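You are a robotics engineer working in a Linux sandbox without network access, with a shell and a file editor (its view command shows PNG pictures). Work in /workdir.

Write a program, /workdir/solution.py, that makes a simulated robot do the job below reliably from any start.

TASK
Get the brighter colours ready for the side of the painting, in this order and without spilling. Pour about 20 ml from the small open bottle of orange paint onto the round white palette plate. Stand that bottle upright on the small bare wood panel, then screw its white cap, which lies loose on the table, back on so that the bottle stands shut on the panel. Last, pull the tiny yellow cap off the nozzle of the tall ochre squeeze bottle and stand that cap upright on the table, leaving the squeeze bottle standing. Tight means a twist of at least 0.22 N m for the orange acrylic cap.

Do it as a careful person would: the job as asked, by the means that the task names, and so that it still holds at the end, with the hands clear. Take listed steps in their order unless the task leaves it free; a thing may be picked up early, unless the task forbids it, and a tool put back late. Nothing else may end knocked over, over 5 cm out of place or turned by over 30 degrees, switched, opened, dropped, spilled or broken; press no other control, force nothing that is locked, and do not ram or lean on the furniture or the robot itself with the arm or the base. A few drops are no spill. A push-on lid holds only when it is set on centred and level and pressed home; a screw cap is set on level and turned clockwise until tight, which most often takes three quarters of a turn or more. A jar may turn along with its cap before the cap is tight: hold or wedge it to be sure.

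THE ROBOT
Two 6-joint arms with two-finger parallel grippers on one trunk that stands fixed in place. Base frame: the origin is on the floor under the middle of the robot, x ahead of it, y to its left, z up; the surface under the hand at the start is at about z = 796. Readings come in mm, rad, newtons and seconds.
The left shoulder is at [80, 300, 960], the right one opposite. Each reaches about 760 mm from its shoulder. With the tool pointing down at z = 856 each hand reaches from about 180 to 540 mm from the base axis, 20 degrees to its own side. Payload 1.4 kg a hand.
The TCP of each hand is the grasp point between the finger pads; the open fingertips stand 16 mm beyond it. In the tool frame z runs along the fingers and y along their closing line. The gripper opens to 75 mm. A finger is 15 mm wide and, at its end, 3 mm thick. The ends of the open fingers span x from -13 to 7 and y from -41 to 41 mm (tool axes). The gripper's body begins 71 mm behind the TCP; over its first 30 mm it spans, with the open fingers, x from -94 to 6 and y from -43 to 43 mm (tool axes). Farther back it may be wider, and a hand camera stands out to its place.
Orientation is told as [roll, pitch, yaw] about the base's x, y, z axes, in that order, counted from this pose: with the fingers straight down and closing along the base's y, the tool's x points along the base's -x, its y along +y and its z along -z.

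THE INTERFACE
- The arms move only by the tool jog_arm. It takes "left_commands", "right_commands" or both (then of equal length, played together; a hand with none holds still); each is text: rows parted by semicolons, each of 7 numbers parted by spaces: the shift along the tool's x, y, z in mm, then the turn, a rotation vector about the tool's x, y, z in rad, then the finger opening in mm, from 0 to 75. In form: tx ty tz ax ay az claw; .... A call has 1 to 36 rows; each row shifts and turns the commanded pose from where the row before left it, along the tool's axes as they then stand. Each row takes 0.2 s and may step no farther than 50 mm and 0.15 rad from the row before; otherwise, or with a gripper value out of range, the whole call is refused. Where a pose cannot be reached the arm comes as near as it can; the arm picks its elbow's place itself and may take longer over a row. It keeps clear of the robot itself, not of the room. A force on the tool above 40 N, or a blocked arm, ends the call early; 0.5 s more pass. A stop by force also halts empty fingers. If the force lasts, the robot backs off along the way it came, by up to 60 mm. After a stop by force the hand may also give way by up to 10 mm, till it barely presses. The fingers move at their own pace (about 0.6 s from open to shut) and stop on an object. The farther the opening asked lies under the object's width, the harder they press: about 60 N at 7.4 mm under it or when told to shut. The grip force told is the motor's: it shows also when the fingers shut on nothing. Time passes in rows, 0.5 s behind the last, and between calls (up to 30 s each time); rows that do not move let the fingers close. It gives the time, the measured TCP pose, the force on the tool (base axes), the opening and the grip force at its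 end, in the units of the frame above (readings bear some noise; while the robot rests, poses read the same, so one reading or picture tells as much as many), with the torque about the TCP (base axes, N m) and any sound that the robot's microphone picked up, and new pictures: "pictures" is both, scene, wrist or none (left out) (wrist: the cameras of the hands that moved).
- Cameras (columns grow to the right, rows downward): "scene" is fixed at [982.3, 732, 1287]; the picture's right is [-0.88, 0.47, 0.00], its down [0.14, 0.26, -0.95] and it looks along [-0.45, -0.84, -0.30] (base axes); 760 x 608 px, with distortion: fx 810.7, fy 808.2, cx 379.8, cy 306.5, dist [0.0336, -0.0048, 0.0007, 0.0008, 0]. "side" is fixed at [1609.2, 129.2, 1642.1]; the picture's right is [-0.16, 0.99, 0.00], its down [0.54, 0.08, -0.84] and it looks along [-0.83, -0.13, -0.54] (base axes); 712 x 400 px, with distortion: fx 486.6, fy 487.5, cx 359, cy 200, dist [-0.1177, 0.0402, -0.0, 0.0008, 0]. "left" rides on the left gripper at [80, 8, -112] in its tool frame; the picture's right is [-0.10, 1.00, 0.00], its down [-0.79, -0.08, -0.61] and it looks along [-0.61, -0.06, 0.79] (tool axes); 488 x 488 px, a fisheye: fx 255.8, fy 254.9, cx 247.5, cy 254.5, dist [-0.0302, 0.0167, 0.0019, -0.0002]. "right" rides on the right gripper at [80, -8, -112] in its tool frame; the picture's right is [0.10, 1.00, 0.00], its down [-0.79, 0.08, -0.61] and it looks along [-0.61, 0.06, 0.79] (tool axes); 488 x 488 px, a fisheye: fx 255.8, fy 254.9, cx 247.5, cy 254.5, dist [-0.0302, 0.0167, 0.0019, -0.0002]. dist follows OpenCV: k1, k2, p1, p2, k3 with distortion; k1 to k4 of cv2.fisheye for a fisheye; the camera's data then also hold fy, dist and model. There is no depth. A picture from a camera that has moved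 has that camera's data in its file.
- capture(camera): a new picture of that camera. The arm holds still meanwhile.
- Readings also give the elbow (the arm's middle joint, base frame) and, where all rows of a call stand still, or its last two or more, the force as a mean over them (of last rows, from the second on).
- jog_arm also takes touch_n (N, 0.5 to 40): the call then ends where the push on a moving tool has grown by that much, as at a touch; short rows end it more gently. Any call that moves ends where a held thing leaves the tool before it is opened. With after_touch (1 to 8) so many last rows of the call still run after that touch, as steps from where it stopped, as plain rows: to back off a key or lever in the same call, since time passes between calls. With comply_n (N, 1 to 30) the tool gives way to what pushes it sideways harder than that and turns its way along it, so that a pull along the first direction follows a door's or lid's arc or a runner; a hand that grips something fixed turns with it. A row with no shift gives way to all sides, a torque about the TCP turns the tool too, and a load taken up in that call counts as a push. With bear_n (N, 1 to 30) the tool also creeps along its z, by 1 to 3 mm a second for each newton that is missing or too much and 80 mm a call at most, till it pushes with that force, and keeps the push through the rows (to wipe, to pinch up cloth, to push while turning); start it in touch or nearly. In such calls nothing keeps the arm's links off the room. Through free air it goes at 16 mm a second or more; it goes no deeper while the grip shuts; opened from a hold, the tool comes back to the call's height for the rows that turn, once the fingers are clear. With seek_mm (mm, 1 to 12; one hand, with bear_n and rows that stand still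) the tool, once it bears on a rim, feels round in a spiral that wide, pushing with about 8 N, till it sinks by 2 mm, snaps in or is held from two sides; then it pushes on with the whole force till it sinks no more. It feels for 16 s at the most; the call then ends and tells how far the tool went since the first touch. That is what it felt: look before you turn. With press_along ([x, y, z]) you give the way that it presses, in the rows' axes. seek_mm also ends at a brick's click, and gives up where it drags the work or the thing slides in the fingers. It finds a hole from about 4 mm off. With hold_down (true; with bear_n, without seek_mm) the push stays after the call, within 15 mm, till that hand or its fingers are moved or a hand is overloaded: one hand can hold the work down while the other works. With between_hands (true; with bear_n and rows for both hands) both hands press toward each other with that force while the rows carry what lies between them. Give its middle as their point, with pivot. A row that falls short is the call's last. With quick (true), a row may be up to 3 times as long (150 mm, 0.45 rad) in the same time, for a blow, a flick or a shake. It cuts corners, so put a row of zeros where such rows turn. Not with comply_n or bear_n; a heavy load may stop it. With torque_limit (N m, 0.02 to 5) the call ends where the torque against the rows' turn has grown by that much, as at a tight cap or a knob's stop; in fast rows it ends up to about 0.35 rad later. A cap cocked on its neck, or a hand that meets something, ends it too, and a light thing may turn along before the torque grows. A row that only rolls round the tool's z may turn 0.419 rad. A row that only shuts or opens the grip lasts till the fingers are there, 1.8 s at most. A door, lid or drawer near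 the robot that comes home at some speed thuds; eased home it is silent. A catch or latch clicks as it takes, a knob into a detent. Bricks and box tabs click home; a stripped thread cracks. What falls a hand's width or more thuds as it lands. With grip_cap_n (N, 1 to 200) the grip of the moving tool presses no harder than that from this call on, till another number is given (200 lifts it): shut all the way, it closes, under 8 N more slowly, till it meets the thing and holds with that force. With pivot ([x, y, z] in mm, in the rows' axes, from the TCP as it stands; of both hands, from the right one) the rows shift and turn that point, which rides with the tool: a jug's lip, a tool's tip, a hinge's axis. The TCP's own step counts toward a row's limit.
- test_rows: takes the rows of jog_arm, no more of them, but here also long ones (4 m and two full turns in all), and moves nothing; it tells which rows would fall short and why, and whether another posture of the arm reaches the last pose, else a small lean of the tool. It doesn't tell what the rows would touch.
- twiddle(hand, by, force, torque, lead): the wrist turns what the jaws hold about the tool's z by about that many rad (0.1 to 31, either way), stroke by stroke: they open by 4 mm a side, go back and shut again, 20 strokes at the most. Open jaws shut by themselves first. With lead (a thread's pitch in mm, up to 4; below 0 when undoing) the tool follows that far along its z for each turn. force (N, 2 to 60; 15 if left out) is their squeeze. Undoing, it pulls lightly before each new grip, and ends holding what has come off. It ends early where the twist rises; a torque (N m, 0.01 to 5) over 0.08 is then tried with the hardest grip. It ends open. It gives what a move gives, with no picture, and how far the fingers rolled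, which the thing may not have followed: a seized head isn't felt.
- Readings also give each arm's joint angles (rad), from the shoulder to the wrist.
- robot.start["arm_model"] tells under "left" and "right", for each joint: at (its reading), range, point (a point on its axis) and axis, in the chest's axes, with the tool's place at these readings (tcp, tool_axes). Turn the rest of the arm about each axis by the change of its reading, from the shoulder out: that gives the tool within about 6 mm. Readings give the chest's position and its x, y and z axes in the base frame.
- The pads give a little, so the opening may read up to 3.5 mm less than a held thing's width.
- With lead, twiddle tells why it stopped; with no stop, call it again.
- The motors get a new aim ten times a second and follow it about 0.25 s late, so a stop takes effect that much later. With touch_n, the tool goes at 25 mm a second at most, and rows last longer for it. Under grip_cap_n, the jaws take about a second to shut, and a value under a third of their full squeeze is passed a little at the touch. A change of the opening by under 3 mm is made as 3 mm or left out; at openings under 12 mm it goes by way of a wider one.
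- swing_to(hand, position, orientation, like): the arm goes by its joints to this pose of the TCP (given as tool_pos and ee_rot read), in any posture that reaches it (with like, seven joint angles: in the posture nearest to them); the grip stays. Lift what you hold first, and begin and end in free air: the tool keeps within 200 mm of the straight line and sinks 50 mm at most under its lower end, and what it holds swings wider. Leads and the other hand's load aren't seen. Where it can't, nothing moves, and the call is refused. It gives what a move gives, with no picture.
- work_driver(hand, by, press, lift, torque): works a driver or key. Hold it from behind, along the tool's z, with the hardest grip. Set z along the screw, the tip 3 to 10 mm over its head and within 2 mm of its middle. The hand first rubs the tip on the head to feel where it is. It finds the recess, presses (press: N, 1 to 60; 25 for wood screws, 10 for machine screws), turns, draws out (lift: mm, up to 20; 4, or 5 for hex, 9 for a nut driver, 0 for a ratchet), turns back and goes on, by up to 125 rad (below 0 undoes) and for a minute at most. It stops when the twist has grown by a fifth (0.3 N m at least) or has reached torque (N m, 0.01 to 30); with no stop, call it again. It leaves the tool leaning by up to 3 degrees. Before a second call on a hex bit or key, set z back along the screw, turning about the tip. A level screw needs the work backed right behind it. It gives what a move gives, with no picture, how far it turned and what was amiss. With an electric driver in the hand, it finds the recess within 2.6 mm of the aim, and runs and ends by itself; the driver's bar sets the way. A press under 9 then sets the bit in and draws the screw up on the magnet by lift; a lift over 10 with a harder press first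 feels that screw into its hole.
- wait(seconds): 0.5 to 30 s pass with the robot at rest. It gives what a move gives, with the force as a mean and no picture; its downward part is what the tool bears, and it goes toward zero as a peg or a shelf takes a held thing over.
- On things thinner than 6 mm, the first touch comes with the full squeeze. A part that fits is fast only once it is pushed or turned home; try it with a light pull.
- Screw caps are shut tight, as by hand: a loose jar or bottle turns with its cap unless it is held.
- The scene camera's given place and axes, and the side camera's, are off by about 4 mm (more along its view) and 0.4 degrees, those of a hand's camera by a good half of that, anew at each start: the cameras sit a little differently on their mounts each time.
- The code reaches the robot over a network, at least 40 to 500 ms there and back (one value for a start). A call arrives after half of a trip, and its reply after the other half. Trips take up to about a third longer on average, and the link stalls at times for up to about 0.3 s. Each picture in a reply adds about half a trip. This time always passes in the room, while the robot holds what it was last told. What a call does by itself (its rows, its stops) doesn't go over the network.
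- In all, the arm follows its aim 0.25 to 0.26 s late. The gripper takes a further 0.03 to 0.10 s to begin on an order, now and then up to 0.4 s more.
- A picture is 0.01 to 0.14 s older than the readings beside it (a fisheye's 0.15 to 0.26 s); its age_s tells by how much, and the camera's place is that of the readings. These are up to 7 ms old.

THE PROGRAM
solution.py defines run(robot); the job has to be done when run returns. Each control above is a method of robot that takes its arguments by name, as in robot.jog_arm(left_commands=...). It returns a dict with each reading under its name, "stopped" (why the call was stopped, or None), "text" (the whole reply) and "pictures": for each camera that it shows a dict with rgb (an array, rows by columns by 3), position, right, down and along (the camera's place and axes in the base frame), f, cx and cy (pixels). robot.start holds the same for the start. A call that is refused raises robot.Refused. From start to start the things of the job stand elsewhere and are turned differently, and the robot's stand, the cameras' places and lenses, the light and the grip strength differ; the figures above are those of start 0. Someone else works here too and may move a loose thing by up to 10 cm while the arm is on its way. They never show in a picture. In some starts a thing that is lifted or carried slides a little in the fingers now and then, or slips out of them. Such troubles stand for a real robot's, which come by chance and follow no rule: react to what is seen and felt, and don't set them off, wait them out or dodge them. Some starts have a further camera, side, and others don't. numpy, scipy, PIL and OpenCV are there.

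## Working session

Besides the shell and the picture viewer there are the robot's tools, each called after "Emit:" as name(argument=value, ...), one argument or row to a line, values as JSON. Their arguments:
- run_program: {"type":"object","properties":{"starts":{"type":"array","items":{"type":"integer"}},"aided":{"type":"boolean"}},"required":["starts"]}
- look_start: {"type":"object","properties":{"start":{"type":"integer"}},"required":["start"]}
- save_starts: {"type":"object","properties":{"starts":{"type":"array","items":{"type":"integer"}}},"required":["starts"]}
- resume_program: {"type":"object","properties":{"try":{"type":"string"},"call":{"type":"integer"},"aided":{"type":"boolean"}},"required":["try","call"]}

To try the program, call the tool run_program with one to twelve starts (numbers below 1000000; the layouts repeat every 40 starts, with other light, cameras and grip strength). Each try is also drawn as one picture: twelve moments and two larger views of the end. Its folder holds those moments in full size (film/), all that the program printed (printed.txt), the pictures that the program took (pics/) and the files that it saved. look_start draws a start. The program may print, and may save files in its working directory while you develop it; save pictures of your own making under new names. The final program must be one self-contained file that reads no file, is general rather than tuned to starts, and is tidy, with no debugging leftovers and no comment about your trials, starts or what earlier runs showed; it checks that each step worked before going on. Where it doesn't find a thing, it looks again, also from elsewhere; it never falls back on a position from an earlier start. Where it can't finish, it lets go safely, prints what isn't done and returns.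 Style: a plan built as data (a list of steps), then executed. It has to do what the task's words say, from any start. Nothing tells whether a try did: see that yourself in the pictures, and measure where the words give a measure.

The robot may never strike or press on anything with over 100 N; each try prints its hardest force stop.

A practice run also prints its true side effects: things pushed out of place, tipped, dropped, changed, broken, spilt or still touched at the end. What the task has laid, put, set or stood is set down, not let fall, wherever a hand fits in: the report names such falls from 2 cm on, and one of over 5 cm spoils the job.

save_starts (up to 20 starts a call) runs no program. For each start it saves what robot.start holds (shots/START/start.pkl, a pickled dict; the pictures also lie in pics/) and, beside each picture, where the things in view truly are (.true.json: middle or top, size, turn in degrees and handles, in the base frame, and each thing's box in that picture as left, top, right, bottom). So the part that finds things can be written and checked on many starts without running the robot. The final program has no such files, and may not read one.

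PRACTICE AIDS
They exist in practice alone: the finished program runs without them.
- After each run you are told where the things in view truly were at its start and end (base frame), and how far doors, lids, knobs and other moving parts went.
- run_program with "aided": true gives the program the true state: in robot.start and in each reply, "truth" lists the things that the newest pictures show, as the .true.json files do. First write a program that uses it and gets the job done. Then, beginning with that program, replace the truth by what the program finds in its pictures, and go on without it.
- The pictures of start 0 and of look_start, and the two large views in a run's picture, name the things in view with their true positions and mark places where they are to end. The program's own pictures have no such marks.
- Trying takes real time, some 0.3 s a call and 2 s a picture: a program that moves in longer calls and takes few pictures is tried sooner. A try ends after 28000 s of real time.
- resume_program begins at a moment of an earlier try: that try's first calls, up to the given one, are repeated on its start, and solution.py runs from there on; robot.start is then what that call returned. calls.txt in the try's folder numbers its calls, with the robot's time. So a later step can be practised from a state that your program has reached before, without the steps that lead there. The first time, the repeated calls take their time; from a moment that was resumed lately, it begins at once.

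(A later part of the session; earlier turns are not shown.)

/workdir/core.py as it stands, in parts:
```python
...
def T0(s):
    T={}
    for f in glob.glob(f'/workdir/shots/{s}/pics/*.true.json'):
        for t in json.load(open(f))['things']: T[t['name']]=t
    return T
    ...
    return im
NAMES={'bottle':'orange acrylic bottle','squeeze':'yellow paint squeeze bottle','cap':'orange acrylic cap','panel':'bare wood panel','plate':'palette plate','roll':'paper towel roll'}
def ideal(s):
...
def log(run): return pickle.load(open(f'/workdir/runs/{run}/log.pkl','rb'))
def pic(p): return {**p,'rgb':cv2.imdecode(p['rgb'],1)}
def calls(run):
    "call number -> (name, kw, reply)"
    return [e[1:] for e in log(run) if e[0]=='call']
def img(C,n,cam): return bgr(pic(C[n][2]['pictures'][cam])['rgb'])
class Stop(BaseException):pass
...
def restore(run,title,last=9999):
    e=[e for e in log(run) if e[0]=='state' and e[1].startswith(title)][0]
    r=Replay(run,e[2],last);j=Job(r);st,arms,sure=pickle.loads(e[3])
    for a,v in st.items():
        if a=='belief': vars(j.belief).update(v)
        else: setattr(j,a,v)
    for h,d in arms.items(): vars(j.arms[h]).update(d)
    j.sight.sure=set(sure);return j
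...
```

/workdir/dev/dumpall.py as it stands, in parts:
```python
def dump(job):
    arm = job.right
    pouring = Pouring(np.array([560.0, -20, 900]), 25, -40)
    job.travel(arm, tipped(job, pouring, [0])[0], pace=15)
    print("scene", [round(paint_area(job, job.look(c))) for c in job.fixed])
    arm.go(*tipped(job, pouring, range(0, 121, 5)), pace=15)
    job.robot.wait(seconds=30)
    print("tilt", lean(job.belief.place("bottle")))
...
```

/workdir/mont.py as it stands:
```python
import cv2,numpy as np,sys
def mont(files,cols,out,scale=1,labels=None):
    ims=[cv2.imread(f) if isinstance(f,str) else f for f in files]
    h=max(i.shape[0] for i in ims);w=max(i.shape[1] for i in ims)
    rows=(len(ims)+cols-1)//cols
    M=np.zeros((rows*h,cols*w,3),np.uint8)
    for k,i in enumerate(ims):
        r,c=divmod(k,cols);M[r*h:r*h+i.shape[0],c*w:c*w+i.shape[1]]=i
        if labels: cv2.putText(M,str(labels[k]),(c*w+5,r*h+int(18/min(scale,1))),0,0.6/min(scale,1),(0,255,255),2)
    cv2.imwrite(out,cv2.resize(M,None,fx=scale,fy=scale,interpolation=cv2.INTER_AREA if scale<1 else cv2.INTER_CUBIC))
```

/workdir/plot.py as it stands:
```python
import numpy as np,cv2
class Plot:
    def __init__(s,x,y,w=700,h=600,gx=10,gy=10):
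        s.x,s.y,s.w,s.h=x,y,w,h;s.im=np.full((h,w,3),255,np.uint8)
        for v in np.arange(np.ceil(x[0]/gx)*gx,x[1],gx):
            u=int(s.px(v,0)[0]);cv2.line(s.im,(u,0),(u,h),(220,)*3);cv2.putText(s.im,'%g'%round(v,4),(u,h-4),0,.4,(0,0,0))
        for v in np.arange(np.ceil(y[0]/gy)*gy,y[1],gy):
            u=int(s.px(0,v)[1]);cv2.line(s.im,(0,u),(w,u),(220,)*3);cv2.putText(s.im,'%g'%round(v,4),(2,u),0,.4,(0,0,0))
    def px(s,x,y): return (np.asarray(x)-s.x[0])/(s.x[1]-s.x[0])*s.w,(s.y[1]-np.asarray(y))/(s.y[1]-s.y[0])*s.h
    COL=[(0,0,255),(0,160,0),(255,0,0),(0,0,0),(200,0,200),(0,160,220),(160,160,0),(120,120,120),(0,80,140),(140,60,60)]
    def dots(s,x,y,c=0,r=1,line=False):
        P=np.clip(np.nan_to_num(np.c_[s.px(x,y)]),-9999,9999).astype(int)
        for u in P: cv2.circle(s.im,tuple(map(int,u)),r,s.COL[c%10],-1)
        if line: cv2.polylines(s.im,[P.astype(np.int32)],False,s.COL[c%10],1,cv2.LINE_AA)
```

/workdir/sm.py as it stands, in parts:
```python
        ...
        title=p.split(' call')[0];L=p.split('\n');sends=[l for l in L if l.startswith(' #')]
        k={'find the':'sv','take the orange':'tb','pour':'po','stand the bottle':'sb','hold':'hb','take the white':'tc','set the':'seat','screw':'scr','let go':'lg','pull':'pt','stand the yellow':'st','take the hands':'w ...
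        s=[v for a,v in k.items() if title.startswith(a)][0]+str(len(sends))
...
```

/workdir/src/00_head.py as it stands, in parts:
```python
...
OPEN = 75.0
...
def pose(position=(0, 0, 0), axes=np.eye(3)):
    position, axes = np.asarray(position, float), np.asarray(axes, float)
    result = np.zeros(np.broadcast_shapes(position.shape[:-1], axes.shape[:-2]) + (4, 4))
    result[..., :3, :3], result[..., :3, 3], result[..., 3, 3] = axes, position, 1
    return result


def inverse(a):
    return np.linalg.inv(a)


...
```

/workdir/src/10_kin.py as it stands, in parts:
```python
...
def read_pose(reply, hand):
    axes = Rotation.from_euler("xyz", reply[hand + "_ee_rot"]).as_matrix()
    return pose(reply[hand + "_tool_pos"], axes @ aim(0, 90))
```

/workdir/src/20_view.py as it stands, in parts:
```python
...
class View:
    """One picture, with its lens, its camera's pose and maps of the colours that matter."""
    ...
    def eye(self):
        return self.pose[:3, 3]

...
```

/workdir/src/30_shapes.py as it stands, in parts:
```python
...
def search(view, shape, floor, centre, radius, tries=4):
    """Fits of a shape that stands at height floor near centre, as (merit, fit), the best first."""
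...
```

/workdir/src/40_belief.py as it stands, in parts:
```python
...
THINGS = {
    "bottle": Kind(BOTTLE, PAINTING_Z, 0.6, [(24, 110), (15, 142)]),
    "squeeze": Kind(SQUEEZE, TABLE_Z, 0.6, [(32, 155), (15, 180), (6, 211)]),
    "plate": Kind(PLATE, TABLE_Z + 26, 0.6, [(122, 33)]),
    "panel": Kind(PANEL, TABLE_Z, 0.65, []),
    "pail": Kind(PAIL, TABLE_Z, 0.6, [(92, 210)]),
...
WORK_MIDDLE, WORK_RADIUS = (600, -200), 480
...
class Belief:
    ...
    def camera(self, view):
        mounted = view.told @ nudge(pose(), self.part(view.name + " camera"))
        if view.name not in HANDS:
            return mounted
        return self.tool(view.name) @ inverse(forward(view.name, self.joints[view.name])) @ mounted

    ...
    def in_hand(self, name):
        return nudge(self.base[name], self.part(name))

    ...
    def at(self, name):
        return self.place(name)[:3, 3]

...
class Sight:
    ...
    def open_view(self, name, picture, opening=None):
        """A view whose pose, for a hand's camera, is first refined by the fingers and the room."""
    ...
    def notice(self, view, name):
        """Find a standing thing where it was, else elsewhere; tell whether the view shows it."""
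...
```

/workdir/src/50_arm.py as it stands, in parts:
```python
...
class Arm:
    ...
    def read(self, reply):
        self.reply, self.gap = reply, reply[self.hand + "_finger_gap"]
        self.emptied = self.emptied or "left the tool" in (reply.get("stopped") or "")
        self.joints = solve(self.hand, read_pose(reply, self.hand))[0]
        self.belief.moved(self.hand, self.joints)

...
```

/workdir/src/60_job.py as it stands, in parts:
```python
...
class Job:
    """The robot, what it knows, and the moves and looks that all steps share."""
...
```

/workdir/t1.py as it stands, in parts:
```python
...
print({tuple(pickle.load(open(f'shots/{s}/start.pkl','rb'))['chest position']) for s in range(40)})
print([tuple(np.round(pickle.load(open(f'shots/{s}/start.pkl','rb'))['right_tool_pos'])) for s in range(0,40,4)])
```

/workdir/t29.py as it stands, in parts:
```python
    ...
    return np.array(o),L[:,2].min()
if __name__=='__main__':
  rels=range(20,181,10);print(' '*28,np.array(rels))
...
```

View /workdir/v/a.png

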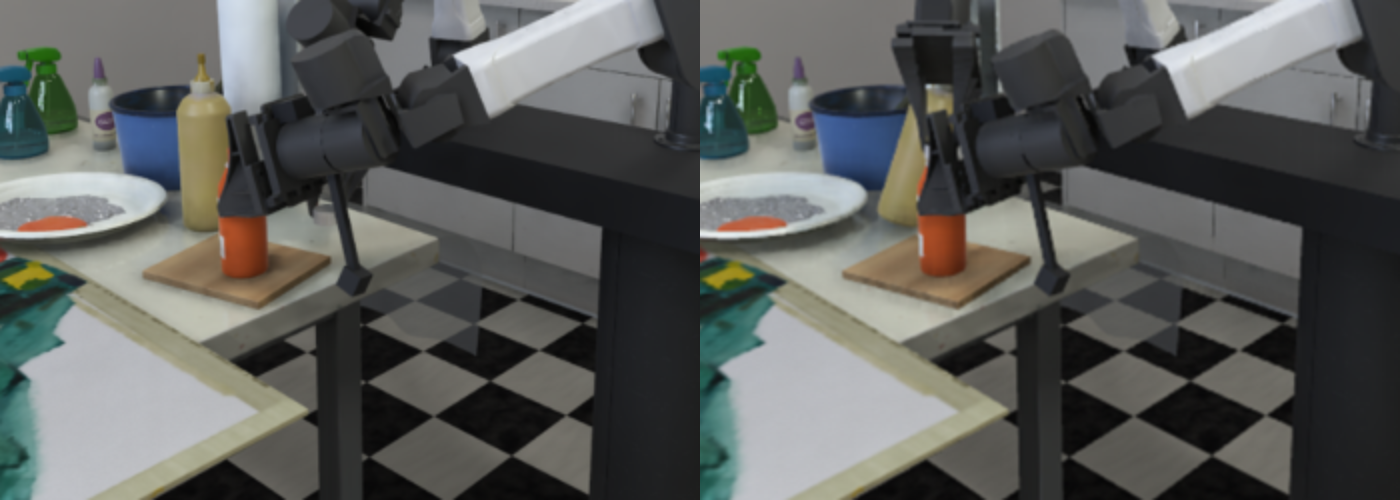

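```bash
cd /workdir; awk '/^== pull the/,/^== take the hands/' runs/024_start202/trace.txt | grep -v 'fuse.*room' | cut -c1-200; cat > t38.py <<'E'
from core import *
import re
rows=[]
for R in sys.argv[1:]:
    C=calls(R);L=log(R)
    a=[e[2] for e in L if e[0]=='state' and e[1].startswith('stand the yellow')]
    b=[e[2] for e in L if e[0]=='state' and e[1].startswith('take the hands')]
    if not a or not b: continue
    j=restore(R,'stand the yellow')
    print(R,'dip',np.degrees(np.arcsin(-j.belief.in_hand('tip')[2,2])).round(1),'tip in hand',j.belief.in_hand('tip')[:3,3])
    ns=[n for n in range(a[0]-1,b[0]+1) if 'right' in C[n][2].get('pictures',{})]
    ns=ns[:1]+ns[-2:]
    ims=[cv2.resize(img(C,n,'right')[205:305,195:295],None,fx=2.2,fy=2.2,interpolation=cv2.INTER_CUBIC) for n in ns]
    ims=[np.clip(255*(im/255.)**0.6,0,255).astype(np.uint8) for im in ims]
    cv2.putText(ims[0],R[-3:],(5,15),0,.5,(0,0,255),1)
    rows.append(np.hstack(ims))
if len(rows)%2: rows.append(rows[0]*0)
cv2.imwrite('v/a.png',np.vstack([np.hstack(rows[i:i+2]) for i in range(0,len(rows),2)]))
E
python3 t38.py $(cd runs; ls -d 024*)
```

```text
== pull the yellow cap off call 159
   fuse #160 right squeeze share 0.95 n 142 [-0.8 -0.3  0.2 -0.  -0.3  0.1] 
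   fuse #161 scene bottle share 0.78 n 100 [ 9.5  8.3  7.3  2.  -3.7  0. ] 
   fuse #161 scene squeeze share 0.96 n 140 [-1.3 -2.  -1.  -0.6  0.2 -0. ] 
   route [[539.0, -269.0, 1082.0]]
 #162 r t 276.4 tcp [ 540.3 -270.4 1080.4] cmd-q [ 0.5 -0.1  0.3 -0.2 -0.4  0.2] gap 32.3 F [-5.3, -0.7, -3.3] M [0.02, -0.05, 0.03]   off [-1.2  1.6  1.4 -0.4 -0.1  0. ]
   fuse #163 right squeeze share 0.95 n 126 [ 0.7  1.4  1.1  0.1 -0.8 -0.1] 
 #164 r t 278.5 tcp [ 565.3 -277.2 1038.3] cmd-q [-0.   0.3  0.4 -0.5  0.3 -0.3] gap 32.3 F [-1.7, 0.5, 1.0] M [-0.01, 0.04, -0.04]   off [ 0.2  1.5  2.5  0.1 -0.6  0.3]
   fuse #165 right squeeze share 0.94 n 132 [ 1.1 -2.9 -1.4 -0.4 -0.6 -0.1] 
 #166 r t 280.2 tcp [ 573.7 -278.9 1016.3] cmd-q [-0.   0.   1.3 -1.1  0.  -0.2] gap 32.3 F [0.3, 1.1, 2.2] M [0.01, 0.05, -0.06]   off [-0.6  1.   0.5 -0.1 -0.5  0.1]
   fuse #167 right squeeze share 0.96 n 135 [ 1.4 -0.5 -1.6  0.1 -0.5 -0. ] 
 #168 r t 283.6 tcp [ 574.1 -278.7 1012.9] cmd-q [ 0.1 -0.2  0.8 -0.5 -0.4 -0.2] gap 8.8 F [0.9, 1.0, 1.6] M [-0.04, 0.12, -0.03] {'grip_cap_n': 15} 
   put tip [ 578.6 -279.3 1005. ] ('right',)
 #169 r t 285.6 tcp [ 582.3 -279.4 1034.3] cmd-q [ 0.3 -1.2  0.6 -0.9 -0.6 -0.1] gap 8.8 F [2.6, 0.2, 0.0] M [0.03, 0.0, -0.03]   off [-9.2  1.6 -9.5 -0.3  2.   0.4]
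 #170 r t 288.0 tcp [ 574.3 -280.5 1045.4] cmd-q [ 0.3 -0.1  0.5 -0.3 -0.1  0. ] gap 8.8 F [-6.1, -0.3, -2.8] M [0.0, -0.04, -0.03]   off [-1.2  2.7  1.4  0.1 -0.5  0.4]
-- err  | 19s l[0.4 0.6 0.  0.1 0.6 2.7] r[ 0.3 -0.4  0.1 -1.6  0.2  0.8]
== stand the yellow cap on the table call 172
   fuse #173 scene bottle share 0.78 n 101 [ 9.6  8.1  7.4  2.  -3.4  0. ] 
   fuse #173 scene squeeze share 0.95 n 139 [ 0.6  0.4  0.2 -1.8  1.2 -0.2] 
   route [[526.0, -310.0, 1047.0], [455.0, -361.0, 863.0]]
 #174 r t 297.3 tcp [ 453.2 -360.8  860. ] cmd-q [-0.2  0.   0.3 -0.6  0.4 -0.2] gap 8.8 F [-2.4, 2.5, 0.7] M [-0.06, -0.01, -0.05]   off [ 1.4 -0.5  3.4  0.7 -0.8  0.7]
 #175 r t 298.6 tcp [ 454.7 -361.6  862.3] cmd-q [-0.3  0.2 -0.   0.1  0.6 -0.8] gap 8.8 F [-3.7, 2.7, 0.5] M [-0.09, -0.02, -0.01]   off [-0.1  0.3  1.1  0.2 -0.6  0.3]
 #177 r t 300.6 tcp [ 454.4 -362.4  824.5] cmd-q [-0.1  0.3  0.4 -0.3  0.5 -0.5] gap 8.8 F [0.6, 0.3, 1.1] M [-0.01, 0.1, -0.01]   off [ 0.2  1.1  0.9  0.2 -0.3  0.3]
 #179 r t 302.3 tcp [ 454.9 -361.5  821.2] cmd-q [-0.1  0.1  0.7 -0.6  0.3 -0.6] gap 8.8 F [-1.2, 0.1, 2.2] M [-0.02, 0.09, -0.03]   off [-0.3  0.2  0.2 -0.2 -0.3  0.2]
 #180 r t 303.9 tcp [ 454.  -361.   816.5] cmd-q [ 0.   1.   0.9 -1.7 -0.1 -0.4] gap 8.8 F [-0.5, -0.8, 6.1] M [-0.11, 0.14, -0.01]   off [ 0.6 -0.2 -6.2 -0.6 -0.2  0.1]
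 #181 r t 305.3 tcp [ 454.3 -360.5  816.9] cmd-q [-0.1 -0.4  0.1 -0.4 -0.1 -0.6] gap 8.8 F [-1.0, 0.0, -0.5] M [0.0, -0.01, -0.01]   off [ 0.3 -0.8 -1.9 -0.5 -0.3  0.2]
 #182 r t 307.1 tcp [ 455.2 -361.4  817.2] cmd-q [ 0.  -0.4  0.1 -0.2 -0.1 -0.6] gap 31.9 F [0.7, -1.3, -0.7] M [-0.01, 0.05, -0.01] {'grip_cap_n': 20} 
   put tip [ 457.1 -357.2  805.4] {}
 #183 r t 308.6 tcp [ 454.7 -361.2  836.3] cmd-q [-0.  -1.4  0.1  0.1 -0.1 -0.4] gap 31.9 F [0.9, 0.6, -1.9] M [0.0, -0.02, 0.0]   off [-0.1 -0.1  3.7 -0.6 -0.5  0.2]
   fuse #184 right tip share 0.90 n 57 [ 34.5  67.4 -28.8  -0.2   3.4  -0. ] 
-- err  | 20s l[0.4 0.6 0.  0.1 0.6 2.7] r[ 0.2 -0.4  0.1 -1.6  0.2  0.8]
== take the hands away call 184
024_start202 dip 46.8 tip in hand [2.11 0.41 8.86]
024_start218 dip 45.3 tip in hand [ 4.52 -0.39 11.48]
024_start220 dip 46.1 tip in hand [ 2.43 -0.92 11.65]
024_start223 dip 46.1 tip in hand [ 4.34  0.36 11.67]
024_start226 dip 45.3 tip in hand [ 3.88 -0.3  12.99]
024_start229 dip 39.4 tip in hand [1.27 0.39 9.45]
024_start231 dip 46.3 tip in hand [ 4.    0.79 11.02]
024_start234 dip 38.7 tip in hand [ 3.67  0.18 12.2 ]
024_start235 dip 46.1 tip in hand [ 4.92  0.22 12.87]
024_start239 dip 39.1 tip in hand [1.46 0.25 9.12]
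```

View /workdir/v/a.png

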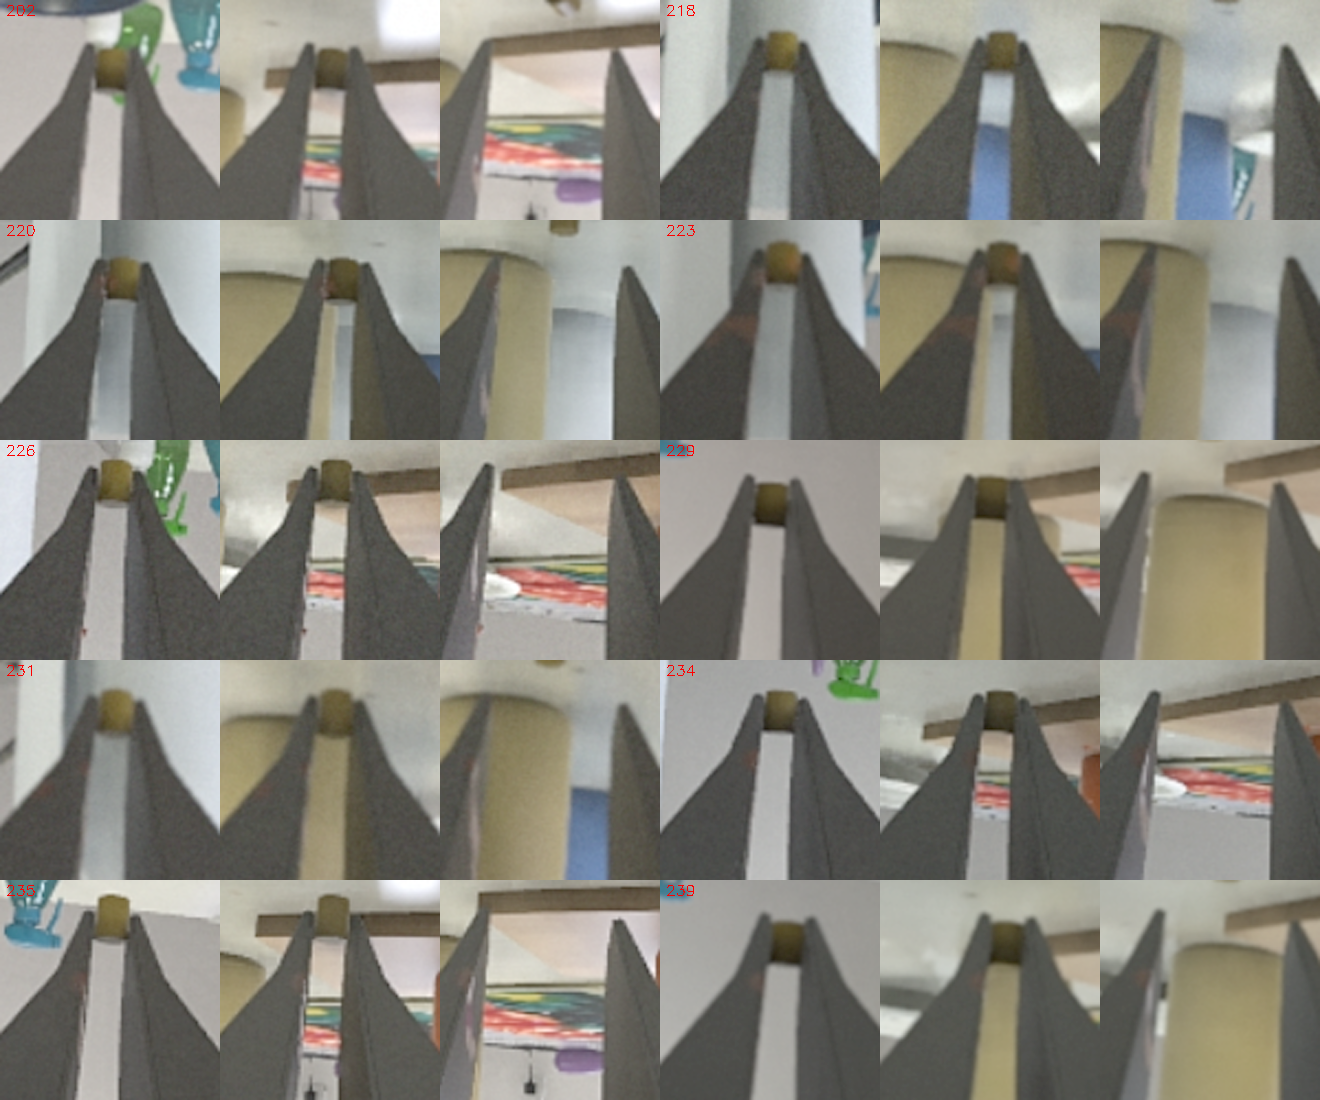

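```bash
cd /workdir; cat > t39.py <<'E'
from core import *
rows=[]
for R in sys.argv[1:]:
    C=calls(R);L=log(R)
    p=[e[2] for e in L if e[0]=='state' and e[1].startswith('pull')]
    a=[e[2] for e in L if e[0]=='state' and e[1].startswith('stand the yellow')]
    b=[e[2] for e in L if e[0]=='state' and e[1].startswith('take the hands')]
    if not a or not b: continue
    ns=[n for n in range(p[0],a[0]+1) if 'right' in C[n][2].get('pictures',{})]
    g=[n for n in range(p[0],a[0]+1) if C[n][1].get('grip_cap_n')==15][-1]
    print(R,[ (n,np.array(C[n][2].get('right_tool_pos',[0,0,0])).round(1).tolist(),C[n][2].get('time')) for n in range(g-2,g+3)])
    ms=[n for n in range(a[0]-1,b[0]+1) if 'right' in C[n][2].get('pictures',{})]
    ns=[g-1,ms[0],ms[-2],ms[-1]]
    ims=[]
    for k,n in enumerate(ns):
        y0=(205,205,205,175)[k]
        im=cv2.resize(img(C,n,'right')[y0:y0+55,218:273],None,fx=6,fy=6,interpolation=cv2.INTER_CUBIC)[::-1,::-1]
        ims.append(np.clip(300*(im/255.)**0.6,0,255).astype(np.uint8))
    cv2.putText(ims[0],R[-3:],(5,15),0,.5,(0,0,255),1)
    rows.append(np.hstack(ims))
cv2.imwrite('v/a.png',np.vstack(rows[:4]))
E
python3 t39.py 024_start202 024_start229 024_start220 024_start235 024_start218 024_start223 024_start226 024_start231 024_start234 024_start239
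```

```text
024_start202 [(166, [570.3, -284.3, 1010.3], 280.2), (167, [0, 0, 0], None), (168, [571.0, -283.9, 1006.3], 283.6), (169, [579.4, -284.6, 1027.5], 285.6), (170, [571.2, -285.5, 1038.9], 288.0)]
024_start229 [(208, [611.0, -259.3, 1011.8], 367.8), (209, [0, 0, 0], None), (210, [611.4, -259.8, 1007.8], 371.6), (211, [620.4, -258.1, 1034.2], 373.8), (212, [612.5, -259.1, 1042.6], 376.3)]
024_start220 [(202, [573.1, -418.1, 1016.3], 363.2), (203, [0, 0, 0], None), (204, [572.2, -417.0, 1014.5], 366.9), (205, [582.2, -419.3, 1040.7], 369.0), (206, [573.9, -418.1, 1046.4], 371.5)]
024_start235 [(172, [573.1, -258.7, 1012.1], 300.3), (173, [0, 0, 0], None), (174, [574.0, -259.4, 1012.8], 303.7), (175, [584.0, -259.1, 1040.8], 305.8), (176, [574.5, -259.1, 1042.6], 308.2)]
024_start218 [(176, [572.0, -353.2, 1010.6], 316.0), (177, [0, 0, 0], None), (178, [572.6, -352.6, 1009.7], 319.9), (179, [580.8, -354.8, 1030.9], 322.1), (180, [572.0, -353.8, 1041.3], 324.6)]
024_start223 [(207, [573.7, -369.4, 1011.8], 369.0), (208, [0, 0, 0], None), (209, [574.7, -368.4, 1010.5], 372.9), (210, [582.2, -368.5, 1028.3], 375.1), (211, [575.1, -367.1, 1040.4], 377.7)]
024_start226 [(182, [578.7, -276.1, 1013.2], 326.7), (183, [0, 0, 0], None), (184, [578.5, -276.1, 1013.9], 330.5), (185, [587.7, -275.1, 1039.3], 332.7), (186, [577.9, -276.6, 1046.1], 335.2)]
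024_start231 [(168, [572.7, -347.6, 1018.5], 286.8), (169, [0, 0, 0], None), (170, [573.9, -346.2, 1017.3], 290.3), (171, [581.8, -346.7, 1034.3], 292.4), (172, [574.8, -346.2, 1047.6], 294.8)]
024_start234 [(179, [600.7, -313.6, 1006.6], 312.5), (180, [0, 0, 0], None), (181, [600.7, -313.1, 1006.8], 316.2), (182, [610.1, -313.0, 1033.9], 318.3), (183, [601.7, -313.8, 1038.5], 320.8)]
024_start239 [(162, [609.2, -252.2, 1003.3], 326.3), (163, [0, 0, 0], None), (164, [609.2, -252.5, 999.7], 330.2), (165, [617.7, -252.3, 1023.5], 332.4), (166, [610.1, -252.4, 1031.4], 335.1)]
```

View /workdir/v/a.png

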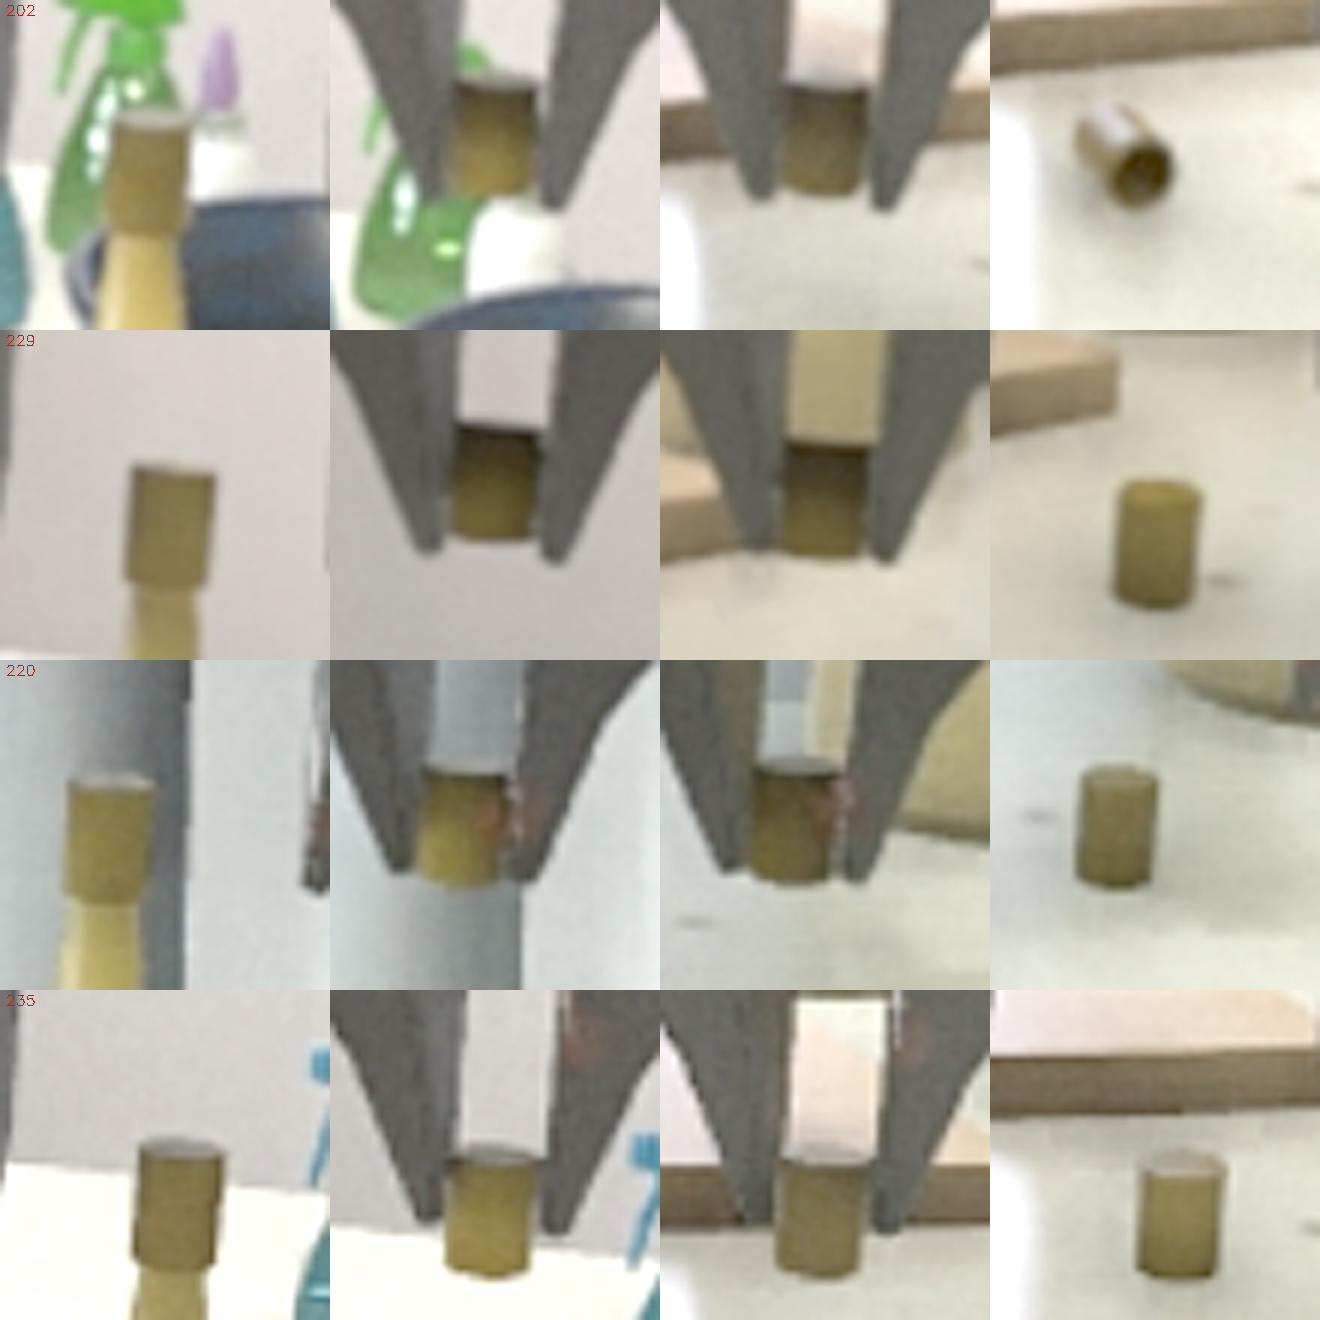

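```bash
cd /workdir; cat > t40.py <<'E'
from core import *
for R in sys.argv[1:]:
    C=calls(R);L=log(R)
    p0=C[0][2];M=inverse(read_pose(p0,'right'))@View('right',pic(p0['pictures']['right'])).told
    p=[e[2] for e in L if e[0]=='state' and e[1].startswith('pull')]
    a=[e[2] for e in L if e[0]=='state' and e[1].startswith('stand the yellow')]
    g=[n for n in range(p[0],a[0]+1) if C[n][1].get('grip_cap_n')==15][-1]
    print(R)
    for n in range(g-6,g+1):
        r=C[n][2]
        if C[n][0]=='capture':
            if 'right' in r['pictures']: print('  ',n,'cap',(View('right',pic(r['pictures']['right'])).told@inverse(M))[:3,3],list(r.keys()) if n==g-1 and R.endswith('202') else '')
        else: print('  ',n,'jog',np.array(r['right_tool_pos']),r['time'],C[n][1]['right_commands'].count(';')+1, r['text'][:0])
print(C[g-2][2]['text']);print(C[g-2][1]);print(C[g][1])
E
python3 t40.py 024_start202 024_start229 024_start220 024_start239
```

```text
024_start202
   162 jog [ 536.7 -274.4 1074.5] 276.4 18 
   163 cap [ 536.2  -274.55 1075.07] 
   164 jog [ 561.8 -280.4 1032.7] 278.5 6 
   165 cap [ 561.3  -280.26 1033.08] 
   166 jog [ 570.3 -284.3 1010.3] 280.2 4 
   167 cap [ 570.03 -284.52 1010.49] ['stopped', 'text', 'taken', 'pictures']
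   168 jog [ 571.  -283.9 1006.3] 283.6 5 
024_start229
   204 jog [ 579.8 -266.4 1079. ] 363.3 14 
   205 cap [ 580.26 -266.4  1078.51] 
   206 jog [ 603.  -260.4 1036. ] 365.8 6 
   207 cap [ 603.24 -260.53 1035.56] 
   208 jog [ 611.  -259.3 1011.8] 367.8 4 
   209 cap [ 611.77 -259.27 1011.41] 
   210 jog [ 611.4 -259.8 1007.8] 371.6 5 
024_start220
   198 jog [ 573.9 -421.3 1021. ] 358.1 4 
   199 jog [ 572.3 -420.6 1015.1] 359.6 4 
   200 jog [ 572.6 -420.  1015.3] 361.1 4 
   201 cap [ 572.39 -420.17 1015.96] 
   202 jog [ 573.1 -418.1 1016.3] 363.2 4 
   203 cap [ 572.96 -418.05 1016.59] 
   204 jog [ 572.2 -417.  1014.5] 366.9 5 
024_start239
   158 jog [ 576.9 -262.7 1068.7] 321.2 14 
   159 cap [ 576.57 -262.25 1068.28] 
   160 jog [ 601.4 -255.3 1026.1] 324.0 6 
   161 cap [ 601.07 -255.09 1025.77] 
   162 jog [ 609.2 -252.2 1003.3] 326.3 4 
   163 cap [ 609.14 -252.38 1002.97] 
   164 jog [ 609.2 -252.5  999.7] 330.2 5 
time: 326.3
left_tool_pos: [402.7, 296.1, 962.4]
left_ee_rot: [0.004, -0.025, -0.007]
left_wrist_force: [-3.2, -0.8, -0.8]
left_wrist_torque: [-0.06, -0.01, -0.04]
left_finger_gap: 75.0
left_grip_force: 0.1
left_joint angles: [0.012, 0.424, 0.0, 1.375, 1.318, 1.574, 0.005]
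left_elbow: [189.0, 298.2, 1201.0]
right_tool_pos: [609.2, -252.2, 1003.3]
right_ee_rot: [-0.023, -0.815, 0.169]
right_wrist_force: [0.3, 0.2, 1.9]
right_wrist_torque: [-0.02, 0.11, 0.09]
right_finger_gap: 31.7
right_grip_force: 0.0
right_joint angles: [0.079, 0.536, 0.0, 1.222, 0.569, 1.527, -0.063]
right_elbow: [214.0, -288.1, 1186.9]
right joints allow a turn about the tool's z of: [2.094, -1.92]
chest position: [0.1, 0.0, 959.9]
chest axes: [[1.0, 0.0, 0.0], [0.0, 1.0, 0.0], [0.0, 0.0, 1.0]]
{'right_commands': '4.78147 0.91028 7.40813 0.01267 -0.00215 0.00234 32.00000; 4.12945 0.25289 7.38238 0.00004 0.00007 -0.00002 32.00000; 4.12701 0.25314 7.38100 0.00004 0.00006 -0.00002 32.00000; 0.00000 0.00000 -0.00000 -0.00000 0.00000 0.00000 32.00000'}
{'right_commands': '0.00000 0.00000 -0.00000 -0.00000 0.00000 0.00000 0.00000; 0.00000 0.00000 -0.00000 -0.00000 0.00000 0.00000 0.00000; 0.00000 0.00000 -0.00000 -0.00000 0.00000 0.00000 0.00000; 0.00000 0.00000 -0.00000 -0.00000 0.00000 0.00000 0.00000; 0.00000 0.00000 -0.00000 -0.00000 0.00000 0.00000 0.00000', 'grip_cap_n': 15}
```

```bash
cd /workdir; sed -n 1,193p src/20_view.py | sed -n '60,135p'; ls -d runs/*/log.pkl | wc -l; ls shots | wc -l; cat > t41.py <<'E'
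"all roll/pail sightings of the survey views, per run"
from core import *
import os
from multiprocessing import Pool
def one(R):
    L=log(R);st=[e for e in L if e[0]=='state']
    if not st or st[0][2]!=0 or len(st)<2: return None
    C=calls(R);s=int(R.split('start')[1])%40
    class Rb: start={**C[0][2],'pictures':{k:pic(p) for k,p in C[0][2]['pictures'].items()}}
    j=Job(Rb);views=[];end=st[1][2]
    names=['bottle','squeeze','plate','panel','cap']
    for n in range(0,end+2):
        r=C[n][2]
        if 'right_tool_pos' in r: j.right.read(r)
        for cam,p in r.get('pictures',{}).items():
            if cam=='left': continue
            v=j.sight.open_view(cam,pic(p),OPEN if cam=='right' else None)
            for nm in names:
                if cam=='right' or (n==0 and nm!='cap'): j.sight.notice(v,nm)
            v.pose=j.belief.camera(v);views.append((n,v))
    out=[]
    for n,v in views:
        if v.name!='right': v.pose=j.belief.camera(v)
        for nm in('roll','pail'):
            k=THINGS[nm]
            for merit,fit in search(v,k.shape,k.floor,WORK_MIDDLE,WORK_RADIUS):
                out.append((nm,n,v.name,merit,fit.share,fit.count,fit.pose[:3,3].copy(),v.eye.copy(),fit.information))
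    j2=restore(R,st[1][1])
    return R,np.array(T0(s)['paper towel roll']['centre']),j2.belief.at('roll') if 'roll' in j2.belief.base else None,out,{n:j.belief.at(n) for n in j.belief.base}
if __name__=='__main__':
    Rs=[d.split('/')[1] for d in sorted(glob.glob('runs/0[12]*/log.pkl')) if int(d[5:8])>=int(sys.argv[1])]
    def safe(R):
        try: return one(R)
        except Exception as e: print(R,repr(e))
    with Pool(2) as p: res=[r for r in p.map(safe,Rs,1) if r]
    pickle.dump(res,open('rolls.pkl','wb'));print(len(res))
E
time timeout 570 python3 t41.py 19
```

```text
    @property
    def eye(self):
        return self.pose[:3, 3]

    def lens(self, local):
        """Pixels of points given in the camera's axes."""
        k = self.dist
        if self.fisheye:
            off = np.hypot(local[..., 0], local[..., 1]) + 1e-9
            angle = np.minimum(np.arctan2(off, local[..., 2]), 1.5)
            square = angle * angle
            gain = 1 + square * (k[0] + square * (k[1] + square * (k[2] + square * k[3])))
            return local[..., :2] * (angle * gain / off)[..., None] * self.focal + self.centre
        depth = np.maximum(local[..., 2], 1e-3)
        x, y = np.clip(local[..., 0] / depth, -1, 1), np.clip(local[..., 1] / depth, -1, 1)
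        square = x * x + y * y
        gain = 1 + square * (k[0] + square * (k[1] + square * k[4]))
        bent = np.stack([x * gain + 2 * k[2] * x * y + k[3] * (square + 2 * x * x),
                         y * gain + 2 * k[3] * x * y + k[2] * (square + 2 * y * y)], -1)
        return bent * self.focal + self.centre

    def pixel(self, points):
        return self.lens((np.asarray(points, float) - self.eye) @ self.pose[:3, :3])

    def ray(self, pixels):
        """Unit directions of pixels, in the base frame."""
        flat = (pixels - self.centre) / self.focal
        for _ in range(8):
            if self.fisheye:
                angle = np.linalg.norm(flat, axis=-1, keepdims=True)
                local = np.concatenate([flat * np.sinc(angle / np.pi), np.cos(angle)], -1)
            else:
                local = np.concatenate([flat, np.ones_like(flat[..., :1])], -1)
            flat = flat + (pixels - self.lens(local)) / self.focal
        return unit(local) @ self.pose[:3, :3].T

    def hide(self, points, rim=2):
        """Leave out of all later fits what lies in the convex outline of some points."""
        points = points[unit(points - self.eye) @ self.pose[:3, 2] > 0.05]
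        if len(points):
            hull = cv2.convexHull(np.round(self.pixel(points)).astype(np.int32))
            cv2.fillConvexPoly(self.clear, hull, 0)
            cv2.polylines(self.clear, [hull], True, 0, 2 * rim + 1)


Fit = namedtuple("Fit", "pose information share count")


def fit_room(view, span):
    """The turn of the room's straight lines as seen, up to span degrees off the base's axes."""
    grey = cv2.cvtColor(view.rgb, cv2.COLOR_RGB2GRAY).astype(np.float32)
    grey = np.clip(grey * 230 / np.percentile(grey, 98), 0, 255).astype(np.uint8)
    found = cv2.createLineSegmentDetector(cv2.LSD_REFINE_STD, 0.8, 0.6, 1.0).detect(grey)[0]
    if found is None:
        return None
    lines = found.reshape(-1, 2, 2).astype(float)
    length = np.linalg.norm(lines[:, 0] - lines[:, 1], axis=1)
    usable = (length > 9) & (sample(cv2.erode(view.clear, np.ones((7, 7))), lines.mean(1)) > 0.5)
    if usable.sum() < 10:
        return None
    ends, length = view.ray(lines[usable]), length[usable]
    normal, middle = unit(np.cross(ends[:, 0], ends[:, 1])), unit(ends.sum(1))
    leverage = np.maximum(np.sqrt(1 - middle ** 2), 0.2)

    steps = np.arange(-np.ceil(span), span + 0.1)
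    turns = np.stack(np.meshgrid(steps, steps, steps), -1).reshape(-1, 3)
    turns = rot(np.radians(turns[np.linalg.norm(turns, axis=1) <= span]))
    misses = (np.abs(normal @ turns) / leverage).min(-1) / np.hypot(0.012, 0.3 / length)
    axes = turns[(np.exp(-0.5 * misses ** 2) @ np.minimum(length, 60)).argmax()]

    index = np.arange(len(length))
    for noise in [0.006] * 5 + [0.003] * 10:
        sigma = np.hypot(noise, 0.25 / length)
        misses = normal @ axes / leverage
        nearest = np.abs(misses).argmin(1)
81
40
40
real	3m32.674s
user	6m16.748s
sys	0m35.212s
```

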